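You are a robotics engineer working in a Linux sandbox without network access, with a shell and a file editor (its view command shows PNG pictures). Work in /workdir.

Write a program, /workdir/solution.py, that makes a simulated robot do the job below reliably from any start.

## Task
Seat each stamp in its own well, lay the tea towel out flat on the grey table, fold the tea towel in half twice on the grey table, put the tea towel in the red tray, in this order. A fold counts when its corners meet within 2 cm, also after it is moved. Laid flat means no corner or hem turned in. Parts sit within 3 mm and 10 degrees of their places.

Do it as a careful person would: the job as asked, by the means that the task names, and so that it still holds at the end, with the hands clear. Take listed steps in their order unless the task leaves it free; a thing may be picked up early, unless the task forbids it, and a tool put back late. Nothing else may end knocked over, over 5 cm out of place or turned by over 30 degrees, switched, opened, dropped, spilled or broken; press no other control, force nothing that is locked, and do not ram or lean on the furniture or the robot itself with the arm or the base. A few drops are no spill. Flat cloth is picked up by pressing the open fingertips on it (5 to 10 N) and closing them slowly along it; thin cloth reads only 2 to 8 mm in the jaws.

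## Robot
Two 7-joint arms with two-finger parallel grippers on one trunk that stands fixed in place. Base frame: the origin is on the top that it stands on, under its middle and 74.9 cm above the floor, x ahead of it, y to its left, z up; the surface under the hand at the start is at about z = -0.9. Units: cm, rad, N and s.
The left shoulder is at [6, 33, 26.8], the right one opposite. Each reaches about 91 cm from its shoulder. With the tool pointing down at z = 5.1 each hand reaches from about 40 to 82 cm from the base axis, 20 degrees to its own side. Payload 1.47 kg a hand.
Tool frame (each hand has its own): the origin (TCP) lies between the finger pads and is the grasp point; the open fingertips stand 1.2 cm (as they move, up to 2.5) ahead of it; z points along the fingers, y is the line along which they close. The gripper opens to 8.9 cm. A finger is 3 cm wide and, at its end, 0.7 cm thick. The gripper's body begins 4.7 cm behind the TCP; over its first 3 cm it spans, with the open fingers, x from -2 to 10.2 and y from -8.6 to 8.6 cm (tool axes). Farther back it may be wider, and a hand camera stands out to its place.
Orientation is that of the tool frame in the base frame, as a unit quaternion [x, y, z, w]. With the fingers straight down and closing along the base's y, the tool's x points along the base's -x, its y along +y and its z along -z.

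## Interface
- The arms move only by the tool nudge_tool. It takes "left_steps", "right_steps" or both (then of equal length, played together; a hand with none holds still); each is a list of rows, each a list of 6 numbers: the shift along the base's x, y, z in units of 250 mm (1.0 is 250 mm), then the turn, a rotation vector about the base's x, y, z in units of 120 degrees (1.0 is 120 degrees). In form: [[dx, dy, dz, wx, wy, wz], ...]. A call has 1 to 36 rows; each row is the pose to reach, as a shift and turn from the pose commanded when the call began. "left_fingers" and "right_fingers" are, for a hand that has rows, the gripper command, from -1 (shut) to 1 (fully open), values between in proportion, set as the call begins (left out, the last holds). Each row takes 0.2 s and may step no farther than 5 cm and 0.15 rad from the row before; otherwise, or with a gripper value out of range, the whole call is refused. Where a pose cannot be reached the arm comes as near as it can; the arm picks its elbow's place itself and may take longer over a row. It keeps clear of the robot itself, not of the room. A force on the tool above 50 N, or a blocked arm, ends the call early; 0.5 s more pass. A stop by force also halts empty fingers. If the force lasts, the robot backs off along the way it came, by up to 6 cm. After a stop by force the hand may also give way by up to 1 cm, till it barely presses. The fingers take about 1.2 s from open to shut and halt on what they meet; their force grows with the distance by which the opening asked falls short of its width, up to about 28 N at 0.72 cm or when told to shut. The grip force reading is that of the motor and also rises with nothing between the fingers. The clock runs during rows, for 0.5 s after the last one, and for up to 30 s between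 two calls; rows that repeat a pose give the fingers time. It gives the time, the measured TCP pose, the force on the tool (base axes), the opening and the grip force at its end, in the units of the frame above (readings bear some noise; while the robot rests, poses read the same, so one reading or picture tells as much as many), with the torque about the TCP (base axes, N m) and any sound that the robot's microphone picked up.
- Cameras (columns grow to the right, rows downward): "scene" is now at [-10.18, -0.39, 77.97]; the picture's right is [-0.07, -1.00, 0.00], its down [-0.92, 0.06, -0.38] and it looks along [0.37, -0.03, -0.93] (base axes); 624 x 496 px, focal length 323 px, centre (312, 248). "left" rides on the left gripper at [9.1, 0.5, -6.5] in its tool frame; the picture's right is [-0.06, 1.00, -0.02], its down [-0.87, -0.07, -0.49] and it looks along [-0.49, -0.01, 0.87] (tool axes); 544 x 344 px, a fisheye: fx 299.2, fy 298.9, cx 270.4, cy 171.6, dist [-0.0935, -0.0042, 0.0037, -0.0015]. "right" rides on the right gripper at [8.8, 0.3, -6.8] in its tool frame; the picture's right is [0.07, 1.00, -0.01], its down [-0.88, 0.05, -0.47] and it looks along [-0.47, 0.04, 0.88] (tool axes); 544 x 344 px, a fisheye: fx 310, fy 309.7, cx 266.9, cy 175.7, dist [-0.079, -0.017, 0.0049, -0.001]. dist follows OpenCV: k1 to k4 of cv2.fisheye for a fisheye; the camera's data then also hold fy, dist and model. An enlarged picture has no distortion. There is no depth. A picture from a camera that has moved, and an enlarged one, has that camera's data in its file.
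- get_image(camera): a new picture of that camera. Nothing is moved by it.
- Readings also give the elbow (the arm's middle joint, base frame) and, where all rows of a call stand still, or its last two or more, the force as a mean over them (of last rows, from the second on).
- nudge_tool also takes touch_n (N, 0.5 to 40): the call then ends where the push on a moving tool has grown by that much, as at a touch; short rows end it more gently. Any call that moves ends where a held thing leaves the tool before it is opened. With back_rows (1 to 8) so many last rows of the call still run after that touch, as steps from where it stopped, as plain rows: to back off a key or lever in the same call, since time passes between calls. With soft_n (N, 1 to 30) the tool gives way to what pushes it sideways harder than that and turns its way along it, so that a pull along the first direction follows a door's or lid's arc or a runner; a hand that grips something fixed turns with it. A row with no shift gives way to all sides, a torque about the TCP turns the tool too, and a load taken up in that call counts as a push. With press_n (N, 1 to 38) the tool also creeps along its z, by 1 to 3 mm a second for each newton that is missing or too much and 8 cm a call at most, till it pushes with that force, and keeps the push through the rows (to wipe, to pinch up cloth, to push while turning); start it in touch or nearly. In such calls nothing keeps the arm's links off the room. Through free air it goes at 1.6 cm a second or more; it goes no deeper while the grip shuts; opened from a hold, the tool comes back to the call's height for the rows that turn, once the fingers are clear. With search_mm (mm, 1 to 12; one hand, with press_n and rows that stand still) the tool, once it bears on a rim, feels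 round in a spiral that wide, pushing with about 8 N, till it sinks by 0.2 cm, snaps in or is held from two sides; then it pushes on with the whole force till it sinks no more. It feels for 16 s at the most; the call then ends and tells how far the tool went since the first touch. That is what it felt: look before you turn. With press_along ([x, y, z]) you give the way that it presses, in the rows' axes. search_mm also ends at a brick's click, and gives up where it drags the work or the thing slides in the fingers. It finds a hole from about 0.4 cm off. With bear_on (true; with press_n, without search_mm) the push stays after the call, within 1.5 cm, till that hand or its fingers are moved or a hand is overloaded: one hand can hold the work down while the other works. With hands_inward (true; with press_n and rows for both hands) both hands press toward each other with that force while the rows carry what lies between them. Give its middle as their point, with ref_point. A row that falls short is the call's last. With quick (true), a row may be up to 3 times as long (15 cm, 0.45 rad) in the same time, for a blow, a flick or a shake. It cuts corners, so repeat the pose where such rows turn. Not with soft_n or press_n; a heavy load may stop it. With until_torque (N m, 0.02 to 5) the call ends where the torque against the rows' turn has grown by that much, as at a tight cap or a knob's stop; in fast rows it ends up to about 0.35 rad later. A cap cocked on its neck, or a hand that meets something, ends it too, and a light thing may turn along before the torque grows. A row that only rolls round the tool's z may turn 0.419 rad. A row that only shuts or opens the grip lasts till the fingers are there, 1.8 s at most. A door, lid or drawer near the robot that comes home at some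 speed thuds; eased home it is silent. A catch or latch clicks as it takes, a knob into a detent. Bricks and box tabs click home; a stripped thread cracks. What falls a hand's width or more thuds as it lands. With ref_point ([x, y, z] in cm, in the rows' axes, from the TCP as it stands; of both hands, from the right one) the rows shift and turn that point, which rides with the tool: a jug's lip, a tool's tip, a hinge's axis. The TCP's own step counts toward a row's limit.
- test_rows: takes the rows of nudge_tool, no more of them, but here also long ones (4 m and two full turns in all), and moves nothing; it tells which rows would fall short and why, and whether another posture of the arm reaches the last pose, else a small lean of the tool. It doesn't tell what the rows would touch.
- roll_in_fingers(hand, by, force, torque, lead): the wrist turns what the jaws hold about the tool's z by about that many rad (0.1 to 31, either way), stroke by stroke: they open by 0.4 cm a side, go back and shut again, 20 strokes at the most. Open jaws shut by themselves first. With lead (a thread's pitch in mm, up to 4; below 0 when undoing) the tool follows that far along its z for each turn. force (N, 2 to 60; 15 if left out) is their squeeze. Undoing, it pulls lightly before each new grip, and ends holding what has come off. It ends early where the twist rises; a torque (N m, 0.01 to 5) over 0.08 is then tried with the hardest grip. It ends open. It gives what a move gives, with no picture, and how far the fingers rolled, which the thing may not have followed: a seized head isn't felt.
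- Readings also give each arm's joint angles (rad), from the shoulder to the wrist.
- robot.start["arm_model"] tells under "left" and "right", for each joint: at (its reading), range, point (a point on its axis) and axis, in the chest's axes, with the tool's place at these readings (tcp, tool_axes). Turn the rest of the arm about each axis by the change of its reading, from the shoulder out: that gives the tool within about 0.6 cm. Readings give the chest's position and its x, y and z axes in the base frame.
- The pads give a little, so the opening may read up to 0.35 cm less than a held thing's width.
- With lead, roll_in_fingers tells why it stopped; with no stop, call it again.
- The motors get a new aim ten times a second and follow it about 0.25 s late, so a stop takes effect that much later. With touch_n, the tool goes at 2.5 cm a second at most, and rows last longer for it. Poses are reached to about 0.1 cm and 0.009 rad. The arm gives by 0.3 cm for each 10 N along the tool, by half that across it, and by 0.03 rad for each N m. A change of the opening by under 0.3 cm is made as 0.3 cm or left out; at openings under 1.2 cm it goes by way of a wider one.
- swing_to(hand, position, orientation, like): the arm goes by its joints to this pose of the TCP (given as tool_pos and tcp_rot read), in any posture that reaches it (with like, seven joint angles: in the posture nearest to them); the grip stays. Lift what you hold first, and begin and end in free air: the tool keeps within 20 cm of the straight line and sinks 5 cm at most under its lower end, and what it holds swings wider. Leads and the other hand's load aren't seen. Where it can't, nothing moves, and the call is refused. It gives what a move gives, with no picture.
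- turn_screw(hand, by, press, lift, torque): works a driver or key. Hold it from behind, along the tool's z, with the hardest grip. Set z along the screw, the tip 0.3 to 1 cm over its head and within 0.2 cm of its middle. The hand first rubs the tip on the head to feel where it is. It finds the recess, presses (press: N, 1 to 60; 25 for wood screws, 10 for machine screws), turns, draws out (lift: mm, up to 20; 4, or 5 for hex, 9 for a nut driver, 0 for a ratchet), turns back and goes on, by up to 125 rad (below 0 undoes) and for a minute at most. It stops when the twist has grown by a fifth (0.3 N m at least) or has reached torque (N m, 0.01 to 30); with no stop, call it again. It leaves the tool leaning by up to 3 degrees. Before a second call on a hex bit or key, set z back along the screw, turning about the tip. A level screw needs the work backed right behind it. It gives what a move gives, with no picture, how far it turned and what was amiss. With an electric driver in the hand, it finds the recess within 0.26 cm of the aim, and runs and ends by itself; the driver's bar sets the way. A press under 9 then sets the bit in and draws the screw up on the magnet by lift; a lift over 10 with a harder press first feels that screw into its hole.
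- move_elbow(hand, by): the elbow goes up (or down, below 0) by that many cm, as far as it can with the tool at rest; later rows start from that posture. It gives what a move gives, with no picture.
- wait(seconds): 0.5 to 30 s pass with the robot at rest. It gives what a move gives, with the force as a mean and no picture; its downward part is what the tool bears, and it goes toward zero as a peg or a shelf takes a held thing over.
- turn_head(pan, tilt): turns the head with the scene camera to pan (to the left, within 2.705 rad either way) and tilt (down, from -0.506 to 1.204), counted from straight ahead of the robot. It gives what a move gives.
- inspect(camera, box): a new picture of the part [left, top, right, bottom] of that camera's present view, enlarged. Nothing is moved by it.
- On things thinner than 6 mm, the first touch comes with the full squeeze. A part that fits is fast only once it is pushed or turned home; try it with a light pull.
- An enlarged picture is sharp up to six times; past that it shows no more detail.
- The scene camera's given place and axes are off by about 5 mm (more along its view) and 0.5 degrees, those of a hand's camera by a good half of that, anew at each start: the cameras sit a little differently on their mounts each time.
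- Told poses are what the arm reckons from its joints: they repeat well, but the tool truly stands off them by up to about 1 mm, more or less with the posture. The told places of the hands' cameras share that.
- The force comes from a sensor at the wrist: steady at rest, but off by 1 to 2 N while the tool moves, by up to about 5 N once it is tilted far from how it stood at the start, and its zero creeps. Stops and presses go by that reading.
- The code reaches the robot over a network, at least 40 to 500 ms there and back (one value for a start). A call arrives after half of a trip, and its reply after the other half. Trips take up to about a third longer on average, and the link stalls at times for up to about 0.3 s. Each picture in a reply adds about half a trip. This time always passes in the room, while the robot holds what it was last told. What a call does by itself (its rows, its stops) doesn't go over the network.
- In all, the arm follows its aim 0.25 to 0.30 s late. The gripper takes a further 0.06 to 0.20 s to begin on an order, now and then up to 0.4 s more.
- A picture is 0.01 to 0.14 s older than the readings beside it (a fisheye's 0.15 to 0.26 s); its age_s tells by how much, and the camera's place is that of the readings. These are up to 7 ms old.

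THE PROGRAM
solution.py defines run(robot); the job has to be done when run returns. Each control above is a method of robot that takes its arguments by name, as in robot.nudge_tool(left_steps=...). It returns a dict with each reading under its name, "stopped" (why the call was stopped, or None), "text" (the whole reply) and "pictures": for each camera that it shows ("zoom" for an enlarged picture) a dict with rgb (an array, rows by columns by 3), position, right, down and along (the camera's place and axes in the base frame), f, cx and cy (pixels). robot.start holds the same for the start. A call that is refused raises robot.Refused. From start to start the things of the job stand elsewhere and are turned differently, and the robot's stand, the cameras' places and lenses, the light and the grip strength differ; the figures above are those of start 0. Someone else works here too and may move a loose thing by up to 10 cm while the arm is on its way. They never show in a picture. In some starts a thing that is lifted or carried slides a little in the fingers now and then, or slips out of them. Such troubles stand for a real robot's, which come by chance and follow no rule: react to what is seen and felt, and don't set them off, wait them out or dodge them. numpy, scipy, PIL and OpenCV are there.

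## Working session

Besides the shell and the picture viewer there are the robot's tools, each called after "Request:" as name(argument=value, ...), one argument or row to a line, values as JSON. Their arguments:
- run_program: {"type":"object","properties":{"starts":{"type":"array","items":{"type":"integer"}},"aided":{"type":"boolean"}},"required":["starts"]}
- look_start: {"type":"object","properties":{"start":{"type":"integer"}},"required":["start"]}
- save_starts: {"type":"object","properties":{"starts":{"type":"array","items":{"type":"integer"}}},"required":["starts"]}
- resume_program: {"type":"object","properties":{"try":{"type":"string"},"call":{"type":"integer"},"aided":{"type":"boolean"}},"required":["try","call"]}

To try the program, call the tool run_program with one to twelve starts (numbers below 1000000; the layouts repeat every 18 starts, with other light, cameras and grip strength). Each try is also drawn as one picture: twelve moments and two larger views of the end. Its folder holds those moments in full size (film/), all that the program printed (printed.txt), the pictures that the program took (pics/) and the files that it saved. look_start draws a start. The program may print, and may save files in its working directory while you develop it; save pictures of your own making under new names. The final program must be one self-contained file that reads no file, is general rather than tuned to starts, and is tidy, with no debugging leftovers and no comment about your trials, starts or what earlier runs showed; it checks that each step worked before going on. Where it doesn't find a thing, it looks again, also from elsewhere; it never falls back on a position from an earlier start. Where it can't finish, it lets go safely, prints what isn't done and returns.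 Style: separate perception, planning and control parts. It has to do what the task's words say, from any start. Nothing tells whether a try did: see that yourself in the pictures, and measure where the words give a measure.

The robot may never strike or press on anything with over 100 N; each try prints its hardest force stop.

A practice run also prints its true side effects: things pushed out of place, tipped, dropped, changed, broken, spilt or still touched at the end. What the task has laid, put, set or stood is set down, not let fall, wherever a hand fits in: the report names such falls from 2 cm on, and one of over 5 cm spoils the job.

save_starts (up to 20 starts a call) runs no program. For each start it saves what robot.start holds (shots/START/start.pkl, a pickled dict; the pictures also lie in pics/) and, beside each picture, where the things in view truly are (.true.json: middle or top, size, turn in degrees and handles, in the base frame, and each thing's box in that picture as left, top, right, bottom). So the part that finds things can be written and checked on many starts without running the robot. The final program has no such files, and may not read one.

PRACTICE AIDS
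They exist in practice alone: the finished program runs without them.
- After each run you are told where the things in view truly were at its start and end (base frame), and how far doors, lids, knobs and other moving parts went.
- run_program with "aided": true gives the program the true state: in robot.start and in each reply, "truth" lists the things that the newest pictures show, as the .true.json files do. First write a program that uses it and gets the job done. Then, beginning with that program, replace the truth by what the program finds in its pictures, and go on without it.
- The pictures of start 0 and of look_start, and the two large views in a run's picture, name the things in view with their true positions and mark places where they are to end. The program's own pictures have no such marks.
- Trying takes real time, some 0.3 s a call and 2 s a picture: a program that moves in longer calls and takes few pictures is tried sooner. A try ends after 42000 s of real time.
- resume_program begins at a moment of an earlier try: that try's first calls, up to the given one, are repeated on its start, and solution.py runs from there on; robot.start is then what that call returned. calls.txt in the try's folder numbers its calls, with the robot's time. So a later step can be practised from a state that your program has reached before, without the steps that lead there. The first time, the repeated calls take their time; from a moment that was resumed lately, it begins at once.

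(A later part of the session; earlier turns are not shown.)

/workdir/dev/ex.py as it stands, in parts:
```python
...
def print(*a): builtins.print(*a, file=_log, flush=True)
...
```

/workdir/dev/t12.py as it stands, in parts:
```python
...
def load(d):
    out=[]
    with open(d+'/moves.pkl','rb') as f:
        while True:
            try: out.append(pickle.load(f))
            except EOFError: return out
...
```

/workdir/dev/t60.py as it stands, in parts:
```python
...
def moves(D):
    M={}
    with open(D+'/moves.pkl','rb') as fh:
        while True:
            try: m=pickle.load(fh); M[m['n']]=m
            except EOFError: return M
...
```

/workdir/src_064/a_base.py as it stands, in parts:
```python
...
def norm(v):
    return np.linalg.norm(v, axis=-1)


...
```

```bash
cd /workdir; cat src/i_towel.py
```

```text
# ======================================================================================
# The job: the tray and the towel
# ======================================================================================

WIDE_PINCH = 4.5      # an opening that gathers all the layers under the fingers
NARROW_PINCH = 3.4    # one that takes the top layer alone
JAMMED = 0.8          # shut no farther than this, the fingers hold a wad and let the other layers slip
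FINGER_WIDTH = 3.0
EDGE_GAP = 1.4        # between the table's edge and a hem that is to be scooped up
HEM_REACH = 2.6       # let go, a scooped hem comes to lie so far beyond the fingertips


class Tray:
    """Slides the tray out of the towel's way and home again, with the left hand."""

    HAND = "left"

    def __init__(self, bench):
        self.bench, self.arms = bench, bench.arms
        self.home = None
        self.box = None       # its outline, as last seen
        self.plan = None      # of its inside
        self.load = None      # the outline of what lay in it then

    def find(self):
        """Its outline, as the hand's camera sees it."""
        self.bench.park()
        rough = find_tray(self.bench.cameras.plan("scene", self.bench.over((42, 30), 0), np.array([27, 34]), 0.2))
        for target in ([rough.centre] if rough else []) + [(42, 36), (42, 20)]:
            target = self.bench.over(target, 0)
            self.arms.move({self.HAND: viewpoint(self.HAND, target, 46, 0.36)}, opening=FULL_OPENING)
            plan = self.bench.cameras.plan(self.HAND, target, np.array([24, 30]), 0.15)
            box = find_tray(plan)
            if box:
                box = self.box = box.lengthwise(0.0)
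                self.plan = Plan(plan.view, self.bench.over(box.centre, 1.5), 20, 0.1, plan.grey, False)
                self.load = load_of(box, self.plan)
                return box
        raise Setback("the tray was not found")

    def make_room(self, up_to):
        """Slide it to the left along the table's far edge, so that its right wall stands at that y."""
        table, box = self.bench.table, self.find()
        self.home = self.home or box
        y = min(up_to, table.point(0.5, 1)[1] - 4 - box.size[1]) + box.size[1] / 2
        return self._slide(box, np.array([table.edge(1).x_at(y) - 2 - box.size[0] / 2, y]), table.yaw)

    def present(self):
        """Slide it to where both hands reach into it."""
        return self._slide(self.find(), np.array([41.0, 24.0]), self.bench.table.yaw)

    def put_back(self):
        if self.home:
            self._slide(self.find(), self.home.centre, self.home.yaw)

    def _slide(self, box, centre, yaw):
        """Take the tray by the middle of its right wall and slide it. Gives where it then stands."""
        arms, hand, over, grip = self.arms, self.HAND, self.bench.over, (0, -0.98)
        for _ in range(4):
            way = [box._replace(centre=box.centre + share * (centre - box.centre), yaw=box.yaw + share * (yaw - box.yaw))
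                   for share in (0.25, 0.5, 0.75, 1.0)]
            if norm(way[-1].corners() - box.corners()).max() < 2:
                return box
            with suppress(Setback):
                arms.move({hand: [Pose(over(box.point(*grip), z), box.yaw) for z in (12, 6.2)]}, opening=2.8)
                if not arms.shift([hand], -2.1 * UP, step=0.5, touch_n=5):
                    arms.stay([hand], 0)
                    arms.move({hand: [Pose(over(stop.point(*grip), 4.1), stop.yaw) for stop in way]}, step=2)
            arms.stay([hand], 2.5)
            arms.shift([hand], 10 * UP)
            box = self.find()
        raise Setback("the tray does not slide")


class Towel:
    """Ways to see and to handle the towel, in a lane between the board and the tray."""

    def __init__(self, bench, tray):
        self.bench, self.arms, self.cameras, self.over, self.tray = bench, bench.arms, bench.cameras, bench.over, tray
        self.lane = max(bench.board.corners()[:, 1].max() + TOWEL_LENGTH / 2 + 3.5, 0.0)
        self.edge = bench.table.edge(1).x_at(self.lane)
        self.released = np.array([self.edge, self.lane])      # where the fingers last let go of it
        self.plan = None      # in which it was last measured

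    def spot(self, back, left=0.0):
        """The point so far back from the table's far edge, and to the left of the lane's middle."""
        table = self.bench.table
        return (table.edge(1).x_at(self.lane), self.lane) + turned((-back, left + 20 * table.yaw), table.yaw)

    def outline(self, plan, flat=False, convex=False):
        on_table = self.bench.table.depth(plan.xy) > (0.2 if flat else 1.0)
        mask = towel_mask(plan, on_table & (self.bench.board.depth(plan.xy) < 0), self.tray.box, convex)
        if plan.area(mask) < 8:
            raise Setback("the towel is not in sight")
        return plan.outline(plan.closed(mask, 1.0 if flat else 0.6))

    def look(self, plan=None):
        """The towel's outline and its corners, in that plan or else as the head sees them."""
        plan = plan or self.cameras.plan("scene", self.over((37, self.lane + 2), 0), np.array([29, 33]), 0.125)
        outline = self.outline(plan)
        return outline, find_corners(plan, outline)

    def from_above(self):
        self.bench.park()
        above = viewpoint("right", self.over(self.spot(21), 0), 52, 0.36, 0.0, (0.36, 0))
        self.arms.move({"right": above}, opening=FULL_OPENING)
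        return self.cameras.plan("right", self.over(self.spot(21), 0.3), np.array([27, 28]), 0.1)

    def measure(self):
        """See the flat or folded towel and the table's edge."""
        self.plan = self.from_above()
        self.bench.table = with_edge_of(self.bench.table, find_table(self.plan))
        return fit_sheet(self.outline(self.plan, flat=True, convex=True))

    def pair(self, middle, height, span, across=np.pi / 2, yaws=(0.0, 0.0), lean=(0.0, 0.0)):
        """Poses for both hands; across is the heading from the right to the left one, and yaws count from it."""
        return {hand: Pose(self.over(middle + SIDE[hand] * span / 2 * direction(across), height), across + yaw, lean)
                for hand, yaw in zip(HANDS, yaws)}

    def through(self, *pairs, **options):
        return self.arms.move({hand: [pair[hand] for pair in pairs] for hand in HANDS}, **options)

    def holds(self, hand):
        return hand in self.arms.gripping and self.arms.opening(hand) > 0.04

    def check(self, hands=HANDS):
        if not all(self.holds(hand) for hand in hands):
            raise Setback("the towel is not in the fingers")

    def carry(self, *pairs, step=3.0):
        self.through(*pairs, step=step)
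        self.check()

    def press_on(self, hands, force):
        for _ in range(6):
            self.arms.stay(hands, rows=4, press_n=force)
            if all(self.arms.force(hand)[2] > 0.4 * force for hand in hands):
                return
        raise Setback("the fingers do not reach the towel")

    def pinch(self, hands):
        """Press the open fingertips on the cloth, close them along it and lift. Tells whether it is held."""
        self.arms.stay(hands, rows=3, press_n=10)
        self.arms.stay(hands, 1.25, press_n=10)
        self.arms.stay(hands, 0.65)
        return self.shut_and_lift(hands)

    def shut_and_lift(self, hands):
        arms = self.arms
        with suppress(Setback):
            arms.shift(hands, 0.3 * UP, opening=0)
            arms.stay(hands, 0, rows=2)
            arms.shift(hands, 1.5 * UP, step=1)
        return all(self.holds(hand) and arms.opening(hand) > 0.14 for hand in hands)

    def unpinch(self, hands):
        """Open the fingers while they press, which draws the pinched ridge flat again."""
        self.released = np.mean([self.arms.position(hand)[:2] for hand in hands], 0)
        self.arms.stay(hands, rows=2, press_n=5)
        self.arms.stay(hands, 3.0, press_n=5)
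        self.arms.stay(hands, 6.0, rows=2, press_n=5)

    def sweep(self, hands, outward):
        """One finger pins the cloth while the other, as they open, strokes it in that direction."""
        self.press_on(hands, 4)
        for opening in (2.85, 4.45, 6.05):
            self.arms.shift(hands, 0.8 * outward, step=0.4, opening=opening, press_n=4)
        self.arms.shift(hands, 7 * UP, step=2)

    def hang(self, hand):
        """Raise the hand until the towel hangs free over the near end of the lane."""
        arms, side = self.arms, SIDE[hand]
        rise = self.over(arms.position(hand), max(12.0, arms.position(hand)[2]))
        arms.move({hand: [Pose(rise), Pose(self.over((30, self.lane), 38)),
                          Pose(self.over((18, self.lane - 4 * side), 55), -1.7 * side)]}, step=4)
        arms.stay([hand], rows=3)
        self.check([hand])

    def set_down(self, hand):
        """Trail what the hand holds along the lane, so that its lowest corner comes to lie free."""
        arms = self.arms
        bounds = (22, self.lane - 19), (self.edge - 8, min(self.lane + 19, self.tray.box.corners()[:, 1].min() - 10))
        with suppress(Setback):
            self.hang(hand)
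            end = np.clip((self.edge, self.lane + TOWEL_LENGTH * SIDE[hand]), *bounds)
            arms.move({hand: [arms.shifted(hand, -8 * UP), Pose(self.over(end, 4.0))]}, step=3)
        with suppress(Setback):
            self.check([hand])
            arms.go(hand, self.over(np.clip(arms.position(hand)[:2], *bounds), 4.0), step=3)
            self.unpinch([hand])

    def let_go(self):
        """Put down whatever is held and park the hands. Of two that hold on, the first opens where it is."""
        arms = self.arms
        for hand in sorted(HANDS, key=lambda hand: (self.holds(hand), arms.position(hand)[0])):
            if self.holds(hand) and not self.holds(OTHER[hand]):
                self.set_down(hand)
            with suppress(Setback):
                arms.stay([hand], max(4.5, arms.opening(hand)))
                arms.shift([hand], max(0.0, 14 - arms.position(hand)[2]) * UP, step=3)
                self.bench.park([hand], 48)


class Spreading(Towel):
    """Lays the towel out flat: by the two corners of a long hem it is drawn over the table's edge."""

    handled = False       # whether it may lie in folds from an earlier go

    def run(self, handled):
        self.handled = handled
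        self.tray.make_room(self.lane + TOWEL_LENGTH / 2 + 6.5)
        self.bench.park()
        self._take_long_hem()
        self._lay_down()
        return self._smooth()

    def _abreast(self, x, height, span, yaws=(0.0, 0.0), lean=0.0, aside=0.0):
        """The hands on either side of the lane, in line with the table's edge."""
        return self.pair(self.spot(self.edge - x, aside), height, span, np.pi / 2 + self.bench.table.yaw,
                         np.subtract(yaws, np.pi / 2), (lean, 0.0))

    def _take_long_hem(self):
        """Get hold of one corner, and fan the towel out so that its neighbour on a long hem comes free."""
        first = first_corner(*self.look(), self.released)
        if not first.true:
            first = first_corner(*self.look(self.from_above()), self.released)
            self.bench.park()
        hand, other, side = first.hand, OTHER[first.hand], SIDE[first.hand]
        if side * (first.tip[1] - self.lane) < -14:
            self.bench.park([other], 48)
        self._take(hand, first, NARROW_PINCH if self.handled and first.true else WIDE_PINCH)
        tail, least = self._hang_out(hand) if self.handled or not first.true else self._turn_heap(hand)
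        end = far_end(*self.look(), tail, hand, self.arms.position(hand)[:2])
        if norm(end.tip - self.arms.position(hand)[:2]) < least:
            raise Setback("the towel is still bunched up")
        twist = np.pi if end.outward[0] > -0.3 else 0.0
        self._take(other, end, twist=twist)
        self._fan_out(hand, np.array([-0.63, np.pi / 2 - twist])[::side] * side)
        second = partner(*self.look(), hand, self.arms.position(hand)[:2])
        if second is None:
            raise Setback("no long hem was found")
        self._take(other, second)

    def _take(self, hand, corner, narrowest=WIDE_PINCH, twist=0.0):
        """Look at the corner from close by and pinch it."""
        def pose(height):
            place, yaw = corner_grip(corner)
            return Pose(self.over(place, height), yaw + twist)

        for opening in np.linspace(narrowest, WIDE_PINCH + 0.9, 4):
            self.arms.move({hand: pose(13)}, opening=opening)
            plan = self.cameras.plan(hand, self.over(corner.tip, 0.1), 10, 0.08)
            corner = seen_again(corner, plan, self.outline(plan))
            if corner is None:
                raise Setback("the corner has moved")
            self.arms.move({hand: pose(tip_ahead(opening) + 0.7)}, step=3)
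            if self.pinch([hand]):
                return
        raise Setback("the towel cannot be pinched")

    def _turn_heap(self, hand):
        """Drag the held corner round to the hand's own side. Gives the far end's direction and least distance."""
        side = SIDE[hand]
        self.arms.move({hand: [Pose(self.over((21, self.lane + 10 * side), 7), 0.4 * side),
                               Pose(self.over((31, self.lane + 23 * side), 9), -0.1 * side)]}, step=3)
        self.check([hand])
        return (1.0, -0.5 * side), 16

    def _hang_out(self, hand):
        """Let the towel hang and trail it along the lane. Gives the same."""
        side = SIDE[hand]
        self.hang(hand)
        self.arms.go(hand, self.over((58, self.lane + 14 * side), 22), -1.7 * side, step=3)
        self.check([hand])
        return (-1.0, -0.4 * side), 27

    def _fan_out(self, hand, yaws):
        """Stretch the towel between the hands and drag it broadside on; then only that hand holds on."""
        def hold(x, height, lean=0.0):
            return self._abreast(x, height, span, yaws, lean, 2 + 3 * SIDE[hand])

        span, other = self._stretch(36, 32, yaws, 47, -0.2) - 1.5, OTHER[hand]
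        self.carry(hold(22, 36, -0.4), step=2)
        self.arms.stay(HANDS, rows=3)
        self.carry(hold(34, 23, -0.3), hold(self.edge - 5, 9), step=2.5)
        self.arms.go(other, self.over(self.arms.position(other), 4.5))
        self.arms.stay([other], 6.0)
        self.arms.shift([other], 10 * UP, step=3)
        self.bench.park([other])

    def _stretch(self, x, height, yaws, most, lean=0.0):
        """Raise both hands, swing them round to the sides of the lane and draw the towel taut. Gives their span."""
        self.arms.move({hand: Pose(self.over(self.arms.position(hand), 16)) for hand in HANDS}, step=3.5)
        span, (left, right) = max(self.arms.span(), 24), (self.arms.position(hand)[:2] for hand in HANDS)
        halfway = self.pair((left + right) / 4 + (x / 2, self.lane / 2), (16 + height) / 2, span,
                            heading(unit(left - right) + (0, 1)), np.subtract(yaws, np.pi / 2), (lean / 2, 0.0))
        self.carry(halfway, self._abreast(x, height, span, yaws, lean), step=3.5)
        self.through(self._abreast(x, height, max(most, span), yaws, lean), step=0.3, touch_n=2.5)
        self.check()
        return self.arms.span()

    def _lay_down(self):
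        def hold(x, height, lean=0.0):
            return self._abreast(x, height, span, lean=lean)

        span = self._stretch(48, 37, (0.0, 0.0), TOWEL_LENGTH + 1) - 0.7
        if not TOWEL_LENGTH - 12 < span < TOWEL_LENGTH - 0.5:
            raise Setback("this is not a long hem")
        end = self.edge - TOWEL_WIDTH - 2
        self.carry(hold(self.edge + 3, 36, 0.3), hold(self.edge + 3, 19, 0.3), step=2)
        self.carry(hold(self.edge - 12, 10), hold(end - 1.5, 6), hold(end + 0.5, 3.2), step=2.2)
        self.unpinch(HANDS)
        self.arms.shift(HANDS, np.array([-1.5, 0, 0]), step=0.5, press_n=4)
        self.arms.shift(HANDS, 6 * UP, step=3)

    def _smooth(self):
        """Stroke the wrinkles out, pull the towel square, and see that nothing is turned in."""
        sheet = self.measure()
        for attempt in range(6):
            if sheet.lacking.max() > 11 or sheet.gaps.max() > 4:
                raise Setback("the towel did not open")
            hems, squaring = hem_strokes(sheet) if attempt < 4 else [], squaring_strokes(sheet)
            strokes = (squaring or hems) if attempt % 2 else (hems or squaring)
            if not strokes:
                break
            for left, right, by in strokes:
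                self._pull(sheet.inside(left), sheet.inside(right), by)
            sheet = self.measure()
        for slant in (1.0, 0.0):
            if sheet.gaps.max() > 0.85:
                for corner in np.flatnonzero(sheet.gaps > 0.85):
                    self._iron(sheet, corner, slant)
                sheet = self.measure()
        if not (lies_flat(sheet) and all(stripes_at(self.plan, sheet, corner, corner ^ 1) > 0.55 for corner in range(4))):
            raise Setback("a corner or a hem is turned in")
        return sheet

    def _pull(self, left, right, by):
        """Press the fingertips on two points of the towel and slide them apart."""
        arms, points, aside = self.arms, dict(zip(HANDS, (left, right))), self._abreast(38, 14, 44)
        near, far = sorted(HANDS, key=lambda hand: points[hand][0])
        yaws = {near: 1.3 * SIDE[near] * (abs(left[1] - right[1]) < 20), far: 0.0}
        self.through(aside, opening=1.5)
        for hand in (near, far):
            arms.go(hand, self.over(points[hand], 7), yaws[hand])
        arms.move({hand: Pose(self.over(points[hand], 3.0), yaws[hand]) for hand in HANDS}, step=3)
        arms.stay(HANDS, rows=2, press_n=4)
        arms.move({hand: arms.shifted(hand, at(SIDE[hand] * by * unit(left - right), 0)) for hand in HANDS},
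                  step=0.4, press_n=4)
        arms.shift(HANDS, UP)
        arms.stay(HANDS, 4.0)
        for hand in (far, near):
            arms.move({hand: [arms.shifted(hand, 7 * UP), aside[hand]]})

    def _iron(self, sheet, corner, slant):
        """Flatten a pleat or a raised tip at a corner, along the long hem (slant 0) or the diagonal (1).

        The hand leans a little onto its inner finger.
        """
        long, short = unit(sheet.corners[corner] - sheet.corners[[3 - corner, corner ^ 1]])
        hand, outward, lean = HANDS[corner // 2], unit(long + slant * short), 0.025
        place, yaw = sheet.inside(corner, 1.9), wrap(heading(outward) + np.pi / 2, np.pi)
        self.through(self._abreast(38, 14, 44), opening=1.25)
        self.arms.move({hand: [Pose(self.over(place, z), yaw, lean * outward) for z in (7, 3.0)]}, step=3.5)
        self.sweep([hand], at(outward, lean))


class Folding(Towel):
    """Folds the towel and carries it. All its layers are taken at once, by scooping them up at the table's edge."""

    def first_fold(self, flat):
        self._fold(FLAT, flat, HANDS)
        return self._crease(HALVED, FLAT.scoop, print_row_shows)

    def second_fold(self, half):
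        self._fold(HALVED, half, ["left"])
        return self._crease(QUARTERED, HALVED.scoop, stripes_show)

    def put_in_tray(self, packet):
        """Turn the folded towel round, take it by its open end and lay it into the tray."""
        arms, scoop = self.arms, QUARTERED.scoop
        self.bench.park()
        self._slide(QUARTERED, packet.rolled(2))
        tray = self.tray.present()
        self._take_far_edge(QUARTERED, self.measure())
        span = norm(self._tips("left") - self._tips("right"))
        arms.move({hand: scoop.way(hand, self._tips(hand), self.bench.table.yaw, PEELING) for hand in HANDS}, step=2)
        feet = {hand: self.over(tray.point(1, 0) + turned((-6.2, SIDE[hand] * span / 2), tray.yaw), TRAY_FLOOR) for hand in HANDS}
        for stops in (LAYING[:1], LAYING[1:]):
            arms.move({hand: scoop.way(hand, feet[hand], tray.yaw, stops) for hand in HANDS}, step=1.5)
            arms.stay(HANDS, rows=3)
            self.check()
        self._release(scoop, tray.yaw, OFF_THE_LOAD)
        self._pat(scoop, tray.yaw, {hand: feet[hand] + at(1.5 * direction(tray.yaw), QUARTERED.height) for hand in HANDS})
        self._check_load()

    def take_from_tray(self):
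        """Bring a towel that landed badly in the tray back onto the table."""
        self.tray.find()
        if self.tray.load:
            self.arms.move({"left": [Pose(self.over(self.tray.load.centre, z), 0.0) for z in (14, 4.4)]}, 3, WIDE_PINCH)
            self.press_on(["left"], 6)
            if self.pinch(["left"]):
                self.arms.move({"left": [Pose(self.over(point, 42)) for point in (self.tray.load.centre, self.spot(22))]}, 3)
            self.let_go()

    def _check_load(self):
        self.tray.find()
        load = self.tray.load
        if not (load and np.abs(load.size - QUARTERED.size).max() < 1.8
                and stripes_show(self.tray.plan, Sheet(load.corners(), np.zeros(4), 0.0).rolled(2))):
            raise Setback("the towel does not lie folded in the tray")

    @staticmethod
    def _in_shape(stage, sheet):
        sheet = stage.facing(sheet)
        if sheet is None:
            raise Setback("the towel's corners do not meet")
        return sheet

    def _tips(self, hand):
        return self.arms.position(hand) + tip_ahead(self.arms.opening(hand)) * self.arms.axes(hand)[:, 2]

    def _goal(self, stage):
        """Where the middle of the towel's far edge has to lie."""
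        return self.spot(EDGE_GAP, 0 if stage is FLAT else -self.lane)

    def _fold(self, stage, sheet, guides):
        """Lay the far hem onto the near one, in line with the corners that the guiding hands see.

        The hem is carried taut, or its middle would droop backward, and is eased just before it lands.
        """
        def swing(part, ease):
            ways = {hand: turned(self._inset(hand, near[hand]) - starts[hand][:2], -yaw) for hand in HANDS}
            aside = np.mean([ways[hand][1] for hand in guides])
            feet = {hand: starts[hand] + at(turned((ways[hand][0] + HEM_REACH, aside - SIDE[hand] * ease), yaw), 0)
                    for hand in HANDS}
            arms.move({hand: scoop.folding_arc(hand, starts[hand], feet[hand], yaw)[part] for hand in HANDS}, step=2)
            self.check()

        scoop, near = self._take_far_edge(stage, sheet)
        arms, yaw, give = self.arms, self.bench.table.yaw, 0.006 * stage.size[1]
        arms.move({hand: arms.shifted(hand, at(turned((0, 5 * give * SIDE[hand]), yaw), 0)) for hand in HANDS},
                  step=0.1, touch_n=1.8)
        starts = {hand: self.over(self._tips(hand), 0.5 + 1.7 * stage.height) for hand in HANDS}
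        for part in (slice(8), slice(8, 11)):
            swing(part, give)
            near.update(self._corners_seen(stage, near, -1))
        swing(slice(11, None), 1.6 * give)
        self._lay_lip(scoop, yaw, self._release(scoop, yaw, OFF_THE_FOLD))

    def _crease(self, stage, scoop, hem_shows):
        """See that the new fold has come out well, and press both its ends flat."""
        sheet = self.measure()
        self._in_shape(stage, sheet)
        if not hem_shows(self.plan, sheet):
            raise Setback("the hem lies turned back")
        self.bench.park()
        self._pat(scoop, sheet.yaw, {hand: self.over(sheet.inside(corner, 1.3), stage.height) for hand, corner in zip(HANDS, (0, 3))})
        return self._in_shape(stage, self.measure())

    def _pat(self, scoop, yaw, points):
        self.arms.move({hand: scoop.way(hand, points[hand], yaw, ((0, 6, 0), (0, 0.3, 0))) for hand in HANDS}, 3, 1.25)
        self.press_on(HANDS, 6)
        self.arms.shift(HANDS, 6 * UP, step=3)

    def _take_far_edge(self, stage, sheet):
        """Bring the towel to the table's edge and scoop it up there.

        Gives the scoop and, for each hand, where the near corner on its side then lies.
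        """
        for _ in range(5):
            sheet, edge, yaw = self._in_shape(stage, sheet), self.bench.table.edge(1), self.bench.table.yaw
            far = dict(zip(HANDS, sheet.corners[[0, 3]]))
            self.bench.park()
            if max(abs(edge.distance(far[hand]) - EDGE_GAP) for hand in HANDS) > 0.6 or norm(sheet.point(1, 0) - self._goal(stage)) > 3:
                self._slide(stage, sheet)
            else:
                scoop = stage.scoop.within_reach({hand: self.over(edge.foot(self._inset(hand, far[hand]), 0.35), 0) for hand in HANDS}, yaw)
                self._astride(scoop, far, 6)
                far = self._corners_seen(stage, far, 1)
                if len(far) == len(HANDS):
                    behind = np.clip(edge.distance(list(far.values())) - EDGE_GAP, -1.0, 1.3)
                    scoop = scoop._replace(lip=scoop.lip + behind.mean())
                    self._astride(scoop, far, 5)
                    self._astride(scoop, far, stage.height + 0.2)
                    drawn = sheet._replace(corners=sheet.corners - (EDGE_GAP + scoop.lip) * edge.normal)
                    if self._scoop(scoop):
                        return scoop, dict(zip(HANDS, drawn.corners[1:3]))
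                    self.arms.stay(HANDS, 6.5)
                    self.arms.shift(HANDS, 6 * UP, step=2)
                    self.bench.park()
                    self._slide(stage, drawn)
            sheet = self.measure()
        raise Setback("the towel does not come to the table's edge")

    def _corners_seen(self, stage, expected, end):
        """Those of the far (1) or near (-1) corners that the hands' cameras find near where they are expected."""
        seen = {}
        for hand in HANDS:
            with suppress(Setback):
                plan = self.cameras.plan(hand, self.over(expected[hand], 0.7 * stage.height), 9, 0.06)
                seen[hand] = corner_near(self.outline(plan, flat=True), expected[hand],
                                         turned(np.diag((end, SIDE[hand])), self.bench.table.yaw))
        return {hand: corner for hand, corner in seen.items() if corner is not None}

    def _slide(self, stage, sheet):
        """Press the spread fingertips on the towel and move it as a whole, until its far edge lies along the table's."""
        def route(hand, shares, z):
            return [Pose(at(middle + share * shift + turned(points[hand] - middle, share * turn), z), sheet.yaw + share * turn)
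                    for share in shares]

        arms, opening, middle = self.arms, 7.0, sheet.point(0, 0)
        points = {hand: sheet.point(*place) for hand, place in stage.presses.items()}
        turn = wrap(self.bench.table.yaw - sheet.yaw - 0.8) + 0.8
        shift = self._goal(stage) - turned(sheet.point(1, 0) - middle, turn) - middle
        arms.move({hand: route(hand, [0], self.bench.z + 10) for hand in points}, opening=opening)
        arms.move({hand: route(hand, [0], self.bench.z + tip_ahead(opening) + 0.9) for hand in points}, step=3)
        self.press_on(points, 4)
        shares = np.linspace(0, 1, 2 + int(abs(turn) / 0.12))[1:]
        arms.move({hand: route(hand, shares, arms.position(hand)[2]) for hand in points}, step=1.5, press_n=4)
        arms.shift(points, 6 * UP, step=3)

    def _inset(self, hand, corner):
        return corner + turned((0, -SIDE[hand] * FINGER_WIDTH / 2), self.bench.table.yaw)

    def _astride(self, scoop, corners, height):
        table = self.bench.table
        hems = {hand: self.over(table.edge(1).foot(self._inset(hand, corners[hand]), EDGE_GAP), height) for hand in HANDS}
        self.arms.move({hand: scoop.astride(hand, hems[hand], table.yaw) for hand in HANDS}, 3, scoop.opening)

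    def _scoop(self, scoop):
        """The near finger draws the hem over the table's edge, and the far one turns it up between the pads.

        The far one keeps close to the edge, so that no layer can sag into the gap.
        """
        arms, edge = self.arms, self.bench.table.edge(1)
        self.press_on(HANDS, 5)
        for width, gap in zip(np.linspace(scoop.opening, 1.25, 6)[1:], (0.4, 0.35, 0.3, 0.25, 0.1)):
            inside = width / 2 * np.cos(scoop.lean) - gap
            arms.move({hand: arms.shifted(hand, at((inside - edge.distance(self._tips(hand))) * edge.normal, 0))
                       for hand in HANDS}, 0.4, width, press_n=5)
        return self.shut_and_lift(HANDS) and all(arms.opening(hand) < JAMMED for hand in HANDS)

    def _release(self, scoop, yaw, stops):
        """Open wide and leave so that the rear fingers brush the upturned hem down. Gives where they held it."""
        feet = {hand: self._tips(hand) for hand in HANDS}
        self.arms.stay(HANDS, 2.5)
        self.arms.move({hand: scoop.way(hand, feet[hand], yaw, stops, 6.5) for hand in HANDS}, 1.0, 6.5)
        return feet

    def _lay_lip(self, scoop, yaw, feet):
        """Stroke the hem that the fingers held at those points flat."""
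        lean = 0.08
        for up, step in ((4.5, 2), (-0.2, 1.5)):
            self.arms.move({hand: scoop.pose(hand, feet[hand] + at(turned((3.0, 0.3 * SIDE[hand]), yaw), up), yaw, lean)
                            for hand in HANDS}, step, 1.25)
        self.sweep(HANDS, at(-direction(yaw), lean))
```

```bash
cd /workdir; sed -n 52,66p runs/064_start114/log.txt | cut -c1-260; grep -n "N\b" runs/064_start117/log.txt | grep -iv "seen\|lean\|span" | head -5 | cut -c1-250; python3 - <<'E'
import pickle
m=pickle.load(open('runs/064_start117/moves.pkl','rb')) if False else None
E
cat dev/mv.py | head -30
```

```text
[431 t=655] SCOOP [('l', [61.62, 6.16, 0.39], 0.27, 28.5), ('r', [61.04, -6.39, 0.24], 0.32, 3.0)]
[432 t=655] scooped d03 d12 d01 d32 [1.0, 2.2, 41.0, 41.3] all 41.3 0.48 C [[62.4, 7.7, 1.9], [21.5, 9.2, -0.4], [21.1, 9.0, 1.8], [62.3, 6.7, 2.1]] yaw -0.05 z -0.57
[438 t=665] SEEN -1 [([-1.5, -0.7], [[1.9, 0.8], [1.5, 0.5]]), ([-0.4, -0.0], [])]
[443 t=670] SEEN -1 [([1.0, 1.0], [[2.3, -0.9], [0.7, -0.2], [0.2, -0.4], [2.2, -2.0]]), ([0.1, -0.1], [])]
[444 t=671] FEET [('l', [23.34, 7.74, 0.94], 0.27, 28.5), ('r', [22.78, -4.9, 1.01], 0.32, 3.1)]
[445 t=671] placed d03 d12 d01 d32 [1.0, 0.7, 3.6, 4.0] all 4.0 0.25 C [[23.5, 9.4, 2.6], [21.7, 9.8, -0.5], [21.0, 9.8, -0.3], [23.3, 8.4, 2.7]] yaw -0.05 z -0.57
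[452 t=678] released d03 d12 d01 d32 [1.0, 0.8, 1.7, 1.5] all 2.1 0.26 C [[20.5, 9.2, 0.8], [21.7, 9.8, -0.3], [21.0, 9.7, 0.0], [20.3, 8.4, 0.3]] yaw -0.05 z -0.57
[465 t=691] laid d03 d12 d01 d32 [0.7, 0.8, 1.8, 1.5] all 2.0 0.26 C [[20.4, 9.1, 0.6], [21.8, 9.8, -0.3], [21.1, 9.8, 0.0], [20.4, 8.5, 0.3]] yaw -0.05 z -0.57
[469 t=697] SHEET [[41.9, 8.3], [20.1, 9.9], [20.0, -6.4], [41.3, -7.9]] sides [21.88 16.35 21.29 16.26] skew -1.3 gaps [0.4  0.73 0.18 0.53] dent 0.16
[479 t=715] SHEET [[42.7, 8.2], [21.0, 10.5], [20.3, -6.1], [41.6, -7.8]] sides [21.81 16.63 21.38 15.97] skew -1.05 gaps [0.3  0.85 0.37 0.47] dent 0.21
[480 t=715] FOLD2 d03 d12 d01 d32 [0.8, 0.7, 1.8, 1.6] all 2.1 0.26 C [[21.2, 9.7, 0.5], [22.6, 10.4, -0.3], [21.9, 10.4, -0.1], [21.1, 9.0, 0.2]] yaw -0.05 z -0.57
[495 t=745] TRAY [46.28 42.32] [30.12 24.85] -2.5 None
[508 t=764] TRAY [41.  24.1] [30.13 24.87] -2.7 None
[512 t=769] SHEET [[61.0, 7.3], [39.4, 9.4], [38.2, -6.7], [59.8, -9.1]] sides [21.64 16.11 21.73 16.49] skew -0.74 gaps [0.35 0.59 0.47 0.66] dent 0.19
[518 t=778] SEEN 1 [([-0.1, -0.3], []), ([-0.4, -0.4], [[0.2, 1.2], [-1.1, 0.4], [-0.5, 0.5], [0.3, 1.9]])]
"""mv.py RUNDIR from to : readings after each move"""
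import sys,pickle,numpy as np
f=open('runs/'+sys.argv[1]+'/moves.pkl','rb')
while True:
    try: m=pickle.load(f)
    except EOFError: break
    if int(sys.argv[2])<=m['n']<=int(sys.argv[3]):
        a=m['after'];k=m['args'];hs=[h for h in('left','right') if h+'_steps' in k]
        print(m['n'],m['name'],round(a['t'],1),{x:(len(v) if 'steps' in x else round(v,2) if isinstance(v,float) else v) for x,v in k.items()},[(a[h+'_tool_pos'],a[h+'_wrist_force'],a[h+'_grip_width']) for h in hs],a['stopped'] or '')
```

```bash
cd /workdir; cat runs/064_start117/log.txt | cut -c1-200 | head -50; cat src/z_run.py
```

```text
[14 t=21] TABLE -0.35 Box(centre=array([18.99,  0.75]), size=array([ 79. , 131.2]), yaw=np.float64(0.012000000000000288))
[46 t=74] CAMS {'right': [-0.19, -0.108, -0.083, 0.001, -0.002, -0.001], 'left': [0.445, 0.159, -0.511, 0.004, 0.01, 0.0]}
[66 t=102] PICK triangle [ 40.77 -26.34   1.59] 1.55
[70 t=127] SEAT True [-0.75  0.17  0.43]
[96 t=162] PICK round [ 40.78 -38.55   1.62] 1.55
[100 t=186] SEAT True [-0.03  0.56  0.48]
[120 t=216] PICK star [ 47.83 -24.65   1.56] 1.52
[123 t=224] SEAT True [ 0.02 -0.02  0.55]
[143 t=252] PICK hexagon [ 43.94 -20.19   1.24] 1.55
[146 t=260] SEAT True [0.05 0.01 0.48]
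[166 t=286] PICK square [ 47.33 -33.83   1.63] 1.55
[169 t=294] SEAT True [ 0.03 -0.01  0.61]
[192 t=325] PICK heart [ 51.   -38.84   1.47] 1.52
[195 t=334] SEAT True [-0.02  0.01  0.46]
[223 t=375] PICK heart [ 33.29 -26.17   2.16] 1.52
[242 t=403] PICK heart [ 45.3  -34.29   1.58] 1.52
[246 t=428] SEAT True [-0.3   0.31  0.46]
[257 t=440] STAMPS DONE
[264 t=449] TRAY [42.59 31.97] [27.21 22.67] 2.7 None
[276 t=467] TRAY [42.65 43.7 ] [27.  22.5] 0.0 None
[279 t=470] LOOK 296 [([27.5, -0.8], 0.92, 'l'), ([48.1, -0.1], 0.52, 'l'), ([30.4, 11.6], 0.68, 'r')]
[289 t=486] PINCH True [('l', [30.8, -0.3, 0.92], 0.25, 27.7)]
[292 t=491] LOOK 365 [([31.0, 7.2], 0.87, 'r'), ([42.8, 27.2], 0.56, 'r')]
[303 t=509] PINCH True [('r', [46.11, 9.73, 1.09], 0.31, 27.5)]
[306 t=521] SPAN 40.7
[315 t=537] LOOK 644 [([33.1, 1.5], 0.9, 'r')]
[325 t=551] PINCH True [('r', [36.41, 3.92, 1.03], 0.25, 27.9)]
[328 t=558] SPAN 34.0
[339 t=584] SHEET [[53.1, 24.1], [23.8, 24.5], [22.7, -15.5], [53.8, -18.2]] sides [29.36 39.98 31.23 42.29] skew -2.26 gaps [0.86 0.89 1.4  1.4 ] dent 0.65
[363 t=630] SHEET [[52.8, 23.5], [23.0, 26.9], [22.7, -16.6], [53.3, -17.3]] sides [30.   43.53 30.67 40.81] skew -3.42 gaps [0.07 1.84 1.17 1.17] dent 0.62
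[377 t=655] SHEET [[53.7, 24.8], [23.2, 26.0], [22.2, -17.4], [53.0, -17.9]] sides [30.51 43.33 30.77 42.72] skew -0.37 gaps [0.37 1.34 1.29 0.72] dent 0.43
[384 t=667] END TypeError('<lambda>() takes 4 positional arguments but 5 were given')  log("END")
         ~~~~~^^^^^^^
  File "solution.py", line 2244, in run
    part()
    ~~~~^^
  File "solution.py", line 2218, in work
    sheet = spreading.run(handled=attempt > 0)
  File "solution.py", line 2372, in _sr2
    return _sr(self, handled)
  File "solution.py", line 2312, in g
    r = f(self, *a, **k)
  File "solution.py", line 1850, in run
    return self._smooth()
           ~~~~~~~~~~~~^^
  File "solution.py", line 1967, in _smooth
    self._iron(sheet, corner, slant)
    ~~~~~~~~~~^^^^^^^^^^^^^^^^^^^^^^
  File "solution.py", line 2313, in g
    if after: after(self, r, *a)

# ======================================================================================
# The job as a whole
# ======================================================================================

STEPS = ("seat the stamps", "lay the towel out flat", "fold it once", "fold it again", "put it in the tray")
TROUBLES = (Setback, ValueError, IndexError, cv2.error)      # a picture that shows too little can make a fit fail


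class Job:
    """Takes the steps in their order and keeps track of those that stand done."""

    def __init__(self, robot):
        self.bench = Bench(robot)
        self.stamps, self.tray = Stamps(self.bench), Tray(self.bench)
        self.done = []

    def work(self):
        self.bench.get_to_know()
        self.stamps.run()
        self.done = [STEPS[0]]
        spreading, folding = Spreading(self.bench, self.tray), Folding(self.bench, self.tray)
        for attempt in range(12):
            try:
                sheet = spreading.run(handled=attempt > 0)
                self.done.append(STEPS[1])
                for name, step in zip(STEPS[2:], (folding.first_fold, folding.second_fold, folding.put_in_tray)):
                    sheet = step(sheet)
                    self.done.append(name)
                return
            except TROUBLES as trouble:
                print(f"Starting over with the towel: {trouble}.")
            del self.done[1:]
            folding.let_go()
            with suppress(*TROUBLES):
                folding.take_from_tray()
        raise Setback("the towel could not be folded and put away")

    def check_stamps(self):
        """See that the stamps still sit in their wells."""
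        if self.done:
            self.done.remove(STEPS[0])
            self.stamps.run()
            self.done.append(STEPS[0])


def run(robot):
    job = Job(robot)
    for part in (job.work, job.tray.put_back, job.check_stamps, job.bench.park):
        try:
            part()
        except TROUBLES as trouble:
            print(f"Gave up: {trouble}.")
    undone = [step for step in STEPS if step not in job.done]
    print(f"Not done: {', '.join(undone)}." if undone else "All steps are done.")
```

```bash
cd /workdir; python3 - <<'E'
import pickle,numpy as np
f=open('runs/064_start117/moves.pkl','rb')
while True:
    try: m=pickle.load(f)
    except EOFError: break
    a=m['after']
    F=max(np.linalg.norm(a[h+'_wrist_force']) for h in('left','right'))
    if (a['stopped'] and 'touch' not in str(a['stopped'])) or F>22: print(m['n'],m['name'],round(a['t']),round(F),str(a['stopped'])[:100],a['right_tool_pos'])
E
python3 dev/mv.py 064_start117 193 226 | cut -c1-230
```

```text
13 nudge_tool 19 1 stopped in row 12 (right hand): the force on the tool passed its limit at 50 N (the readings are fro [28.05, -14.0, 2.1]
68 nudge_tool 109 0 stopped in row 9 (right hand): the force on the tool changed by as much as was asked; the commanded  [28.78, -31.95, 5.69]
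98 nudge_tool 167 1 stopped in row 8 (right hand): the force on the tool changed by as much as was asked; the commanded  [27.94, -26.53, 5.7]
122 nudge_tool 223 1 stopped in row 10 (right hand): the force on the tool changed by as much as was asked; the commanded [27.89, -36.67, 5.23]
145 nudge_tool 259 1 stopped in row 10 (right hand): the force on the tool changed by as much as was asked; the commanded [33.13, -31.36, 5.15]
168 nudge_tool 292 1 stopped in row 10 (right hand): the force on the tool changed by as much as was asked; the commanded [33.12, -36.69, 5.31]
194 nudge_tool 333 1 stopped in row 11 (right hand): the force on the tool changed by as much as was asked; the commanded [33.14, -26.07, 5.11]
225 nudge_tool 381 0 stopped in row 11 (right hand): the force on the tool changed by as much as was asked; the commanded [45.33, -34.19, 4.63]
244 nudge_tool 409 0 stopped in row 10 (right hand): the force on the tool changed by as much as was asked; the commanded [33.18, -26.08, 5.24]
306 nudge_tool 521 2 stopped in row 30 (right hand): the force on the tool changed by as much as was asked; the commanded [36.31, -16.18, 31.63]
328 nudge_tool 558 2 stopped in row 9 (right hand): the force on the tool changed by as much as was asked; the commanded  [48.17, -12.66, 36.65]
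193 nudge_tool 330.1 {'right_steps': 23} [([33.2, -26.08, 7.22], [-0.1, 0.1, 0.2], 1.52)] 
194 nudge_tool 332.9 {'right_steps': 12, 'touch_n': 3} [([33.14, -26.07, 5.11], [-0.2, 0.1, 0.4], 1.52)] stopped in row 11 (right hand): the force on the tool changed by as much as was asked; the commanded pose now lies on the row
195 nudge_tool 334.4 {'right_steps': 4, 'press_n': 4, 'press_along': [0, 0, -1]} [([33.14, -26.07, 5.11], [-1.5, -0.2, 3.5], 1.52)] 
196 nudge_tool 335.9 {'right_steps': 1, 'right_fingers': -0.37} [([33.15, -26.07, 5.0], [-0.1, -0.1, 0.3], 2.79)] 
197 nudge_tool 337.2 {'right_steps': 3} [([33.1, -26.13, 9.03], [-0.1, 0.0, 0.1], 2.79)] 
198 nudge_tool 339.1 {'right_steps': 6, 'right_fingers': 1.0} [([47.69, -37.24, 28.67], [-0.1, -0.1, 0.1], 8.87)] 
199 wait 340.3 {'seconds': 0.5} [] 
201 nudge_tool 342.4 {'right_steps': 5, 'right_fingers': 1.0} [([31.15, -35.18, 16.14], [-0.3, 0.0, 0.0], 8.87)] 
202 wait 343.6 {'seconds': 0.5} [] 
204 nudge_tool 345.5 {'right_steps': 4, 'right_fingers': 1.0} [([30.17, -41.81, 14.41], [-0.6, -0.7, -0.1], 8.87)] 
205 wait 346.7 {'seconds': 0.5} [] 
207 swing_to 349.3 {'hand': 'right', 'position': [30.19, -41.8, 14.39], 'orientation': [0.968, 0.0, -0.058, -0.244], 'like': [-0.625782235090937, -0.30065819231643004, 0.0, 2.605529616562743, 0.34042278103115325, 1.252953564888373
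208 nudge_tool 351.7 {'right_steps': 8, 'right_fingers': 1.0} [([30.63, -28.23, 14.46], [-0.3, 0.6, 0.6], 8.87)] 
209 wait 352.9 {'seconds': 0.5} [] 
211 swing_to 355.7 {'hand': 'right', 'position': [30.63, -28.24, 14.46], 'orientation': [0.969, 0.001, -0.074, 0.238], 'like': [0.49372788893897457, -0.3535288386273874, 0.0, 2.6510705324207193, -0.36560545785678383, 1.24017140312
212 nudge_tool 359.0 {'right_steps': 13, 'right_fingers': 1.0} [([32.87, -36.86, 18.64], [-0.1, -0.3, 0.0], 8.87)] 
213 wait 360.2 {'seconds': 0.5} [] 
215 nudge_tool 364.3 {'right_steps': 12, 'right_fingers': -0.24} [([28.66, -25.65, 11.7], [-0.3, 0.3, 0.0], 3.35)] 
216 wait 365.5 {'seconds': 0.5} [] 
218 nudge_tool 368.7 {'right_steps': 11, 'right_fingers': -0.24, 'touch_n': 8} [([33.2, -26.18, 8.82], [-0.1, 0.1, 0.3], 3.35)] 
219 wait 369.9 {'seconds': 0.5} [] 
221 nudge_tool 371.6 {'right_steps': 2, 'right_fingers': -0.35, 'touch_n': 8} [([33.22, -26.1, 8.18], [-0.1, 0.0, 0.1], 2.88)] 
222 nudge_tool 373.6 {'right_steps': 6, 'touch_n': 5} [([33.3, -26.17, 5.25], [0.0, 0.2, 0.3], 2.88)] 
223 nudge_tool 375.1 {'right_steps': 1, 'right_fingers': -1.0} [([33.3, -26.16, 5.26], [-0.1, 1.0, 0.5], 1.52)] 
224 nudge_tool 378.4 {'right_steps': 13} [([45.32, -34.29, 7.17], [-0.3, 0.1, 0.3], 1.52)] 
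225 nudge_tool 381.2 {'right_steps': 24, 'touch_n': 3} [([45.33, -34.19, 4.63], [0.2, 0.0, 0.2], 1.52)] stopped in row 11 (right hand): the force on the tool changed by as much as was asked; the commanded pose now lies on the row'
226 nudge_tool 382.5 {'right_steps': 1, 'right_fingers': -0.37} [([45.33, -34.2, 4.63], [-0.2, 0.2, 0.4], 2.79)] 
```

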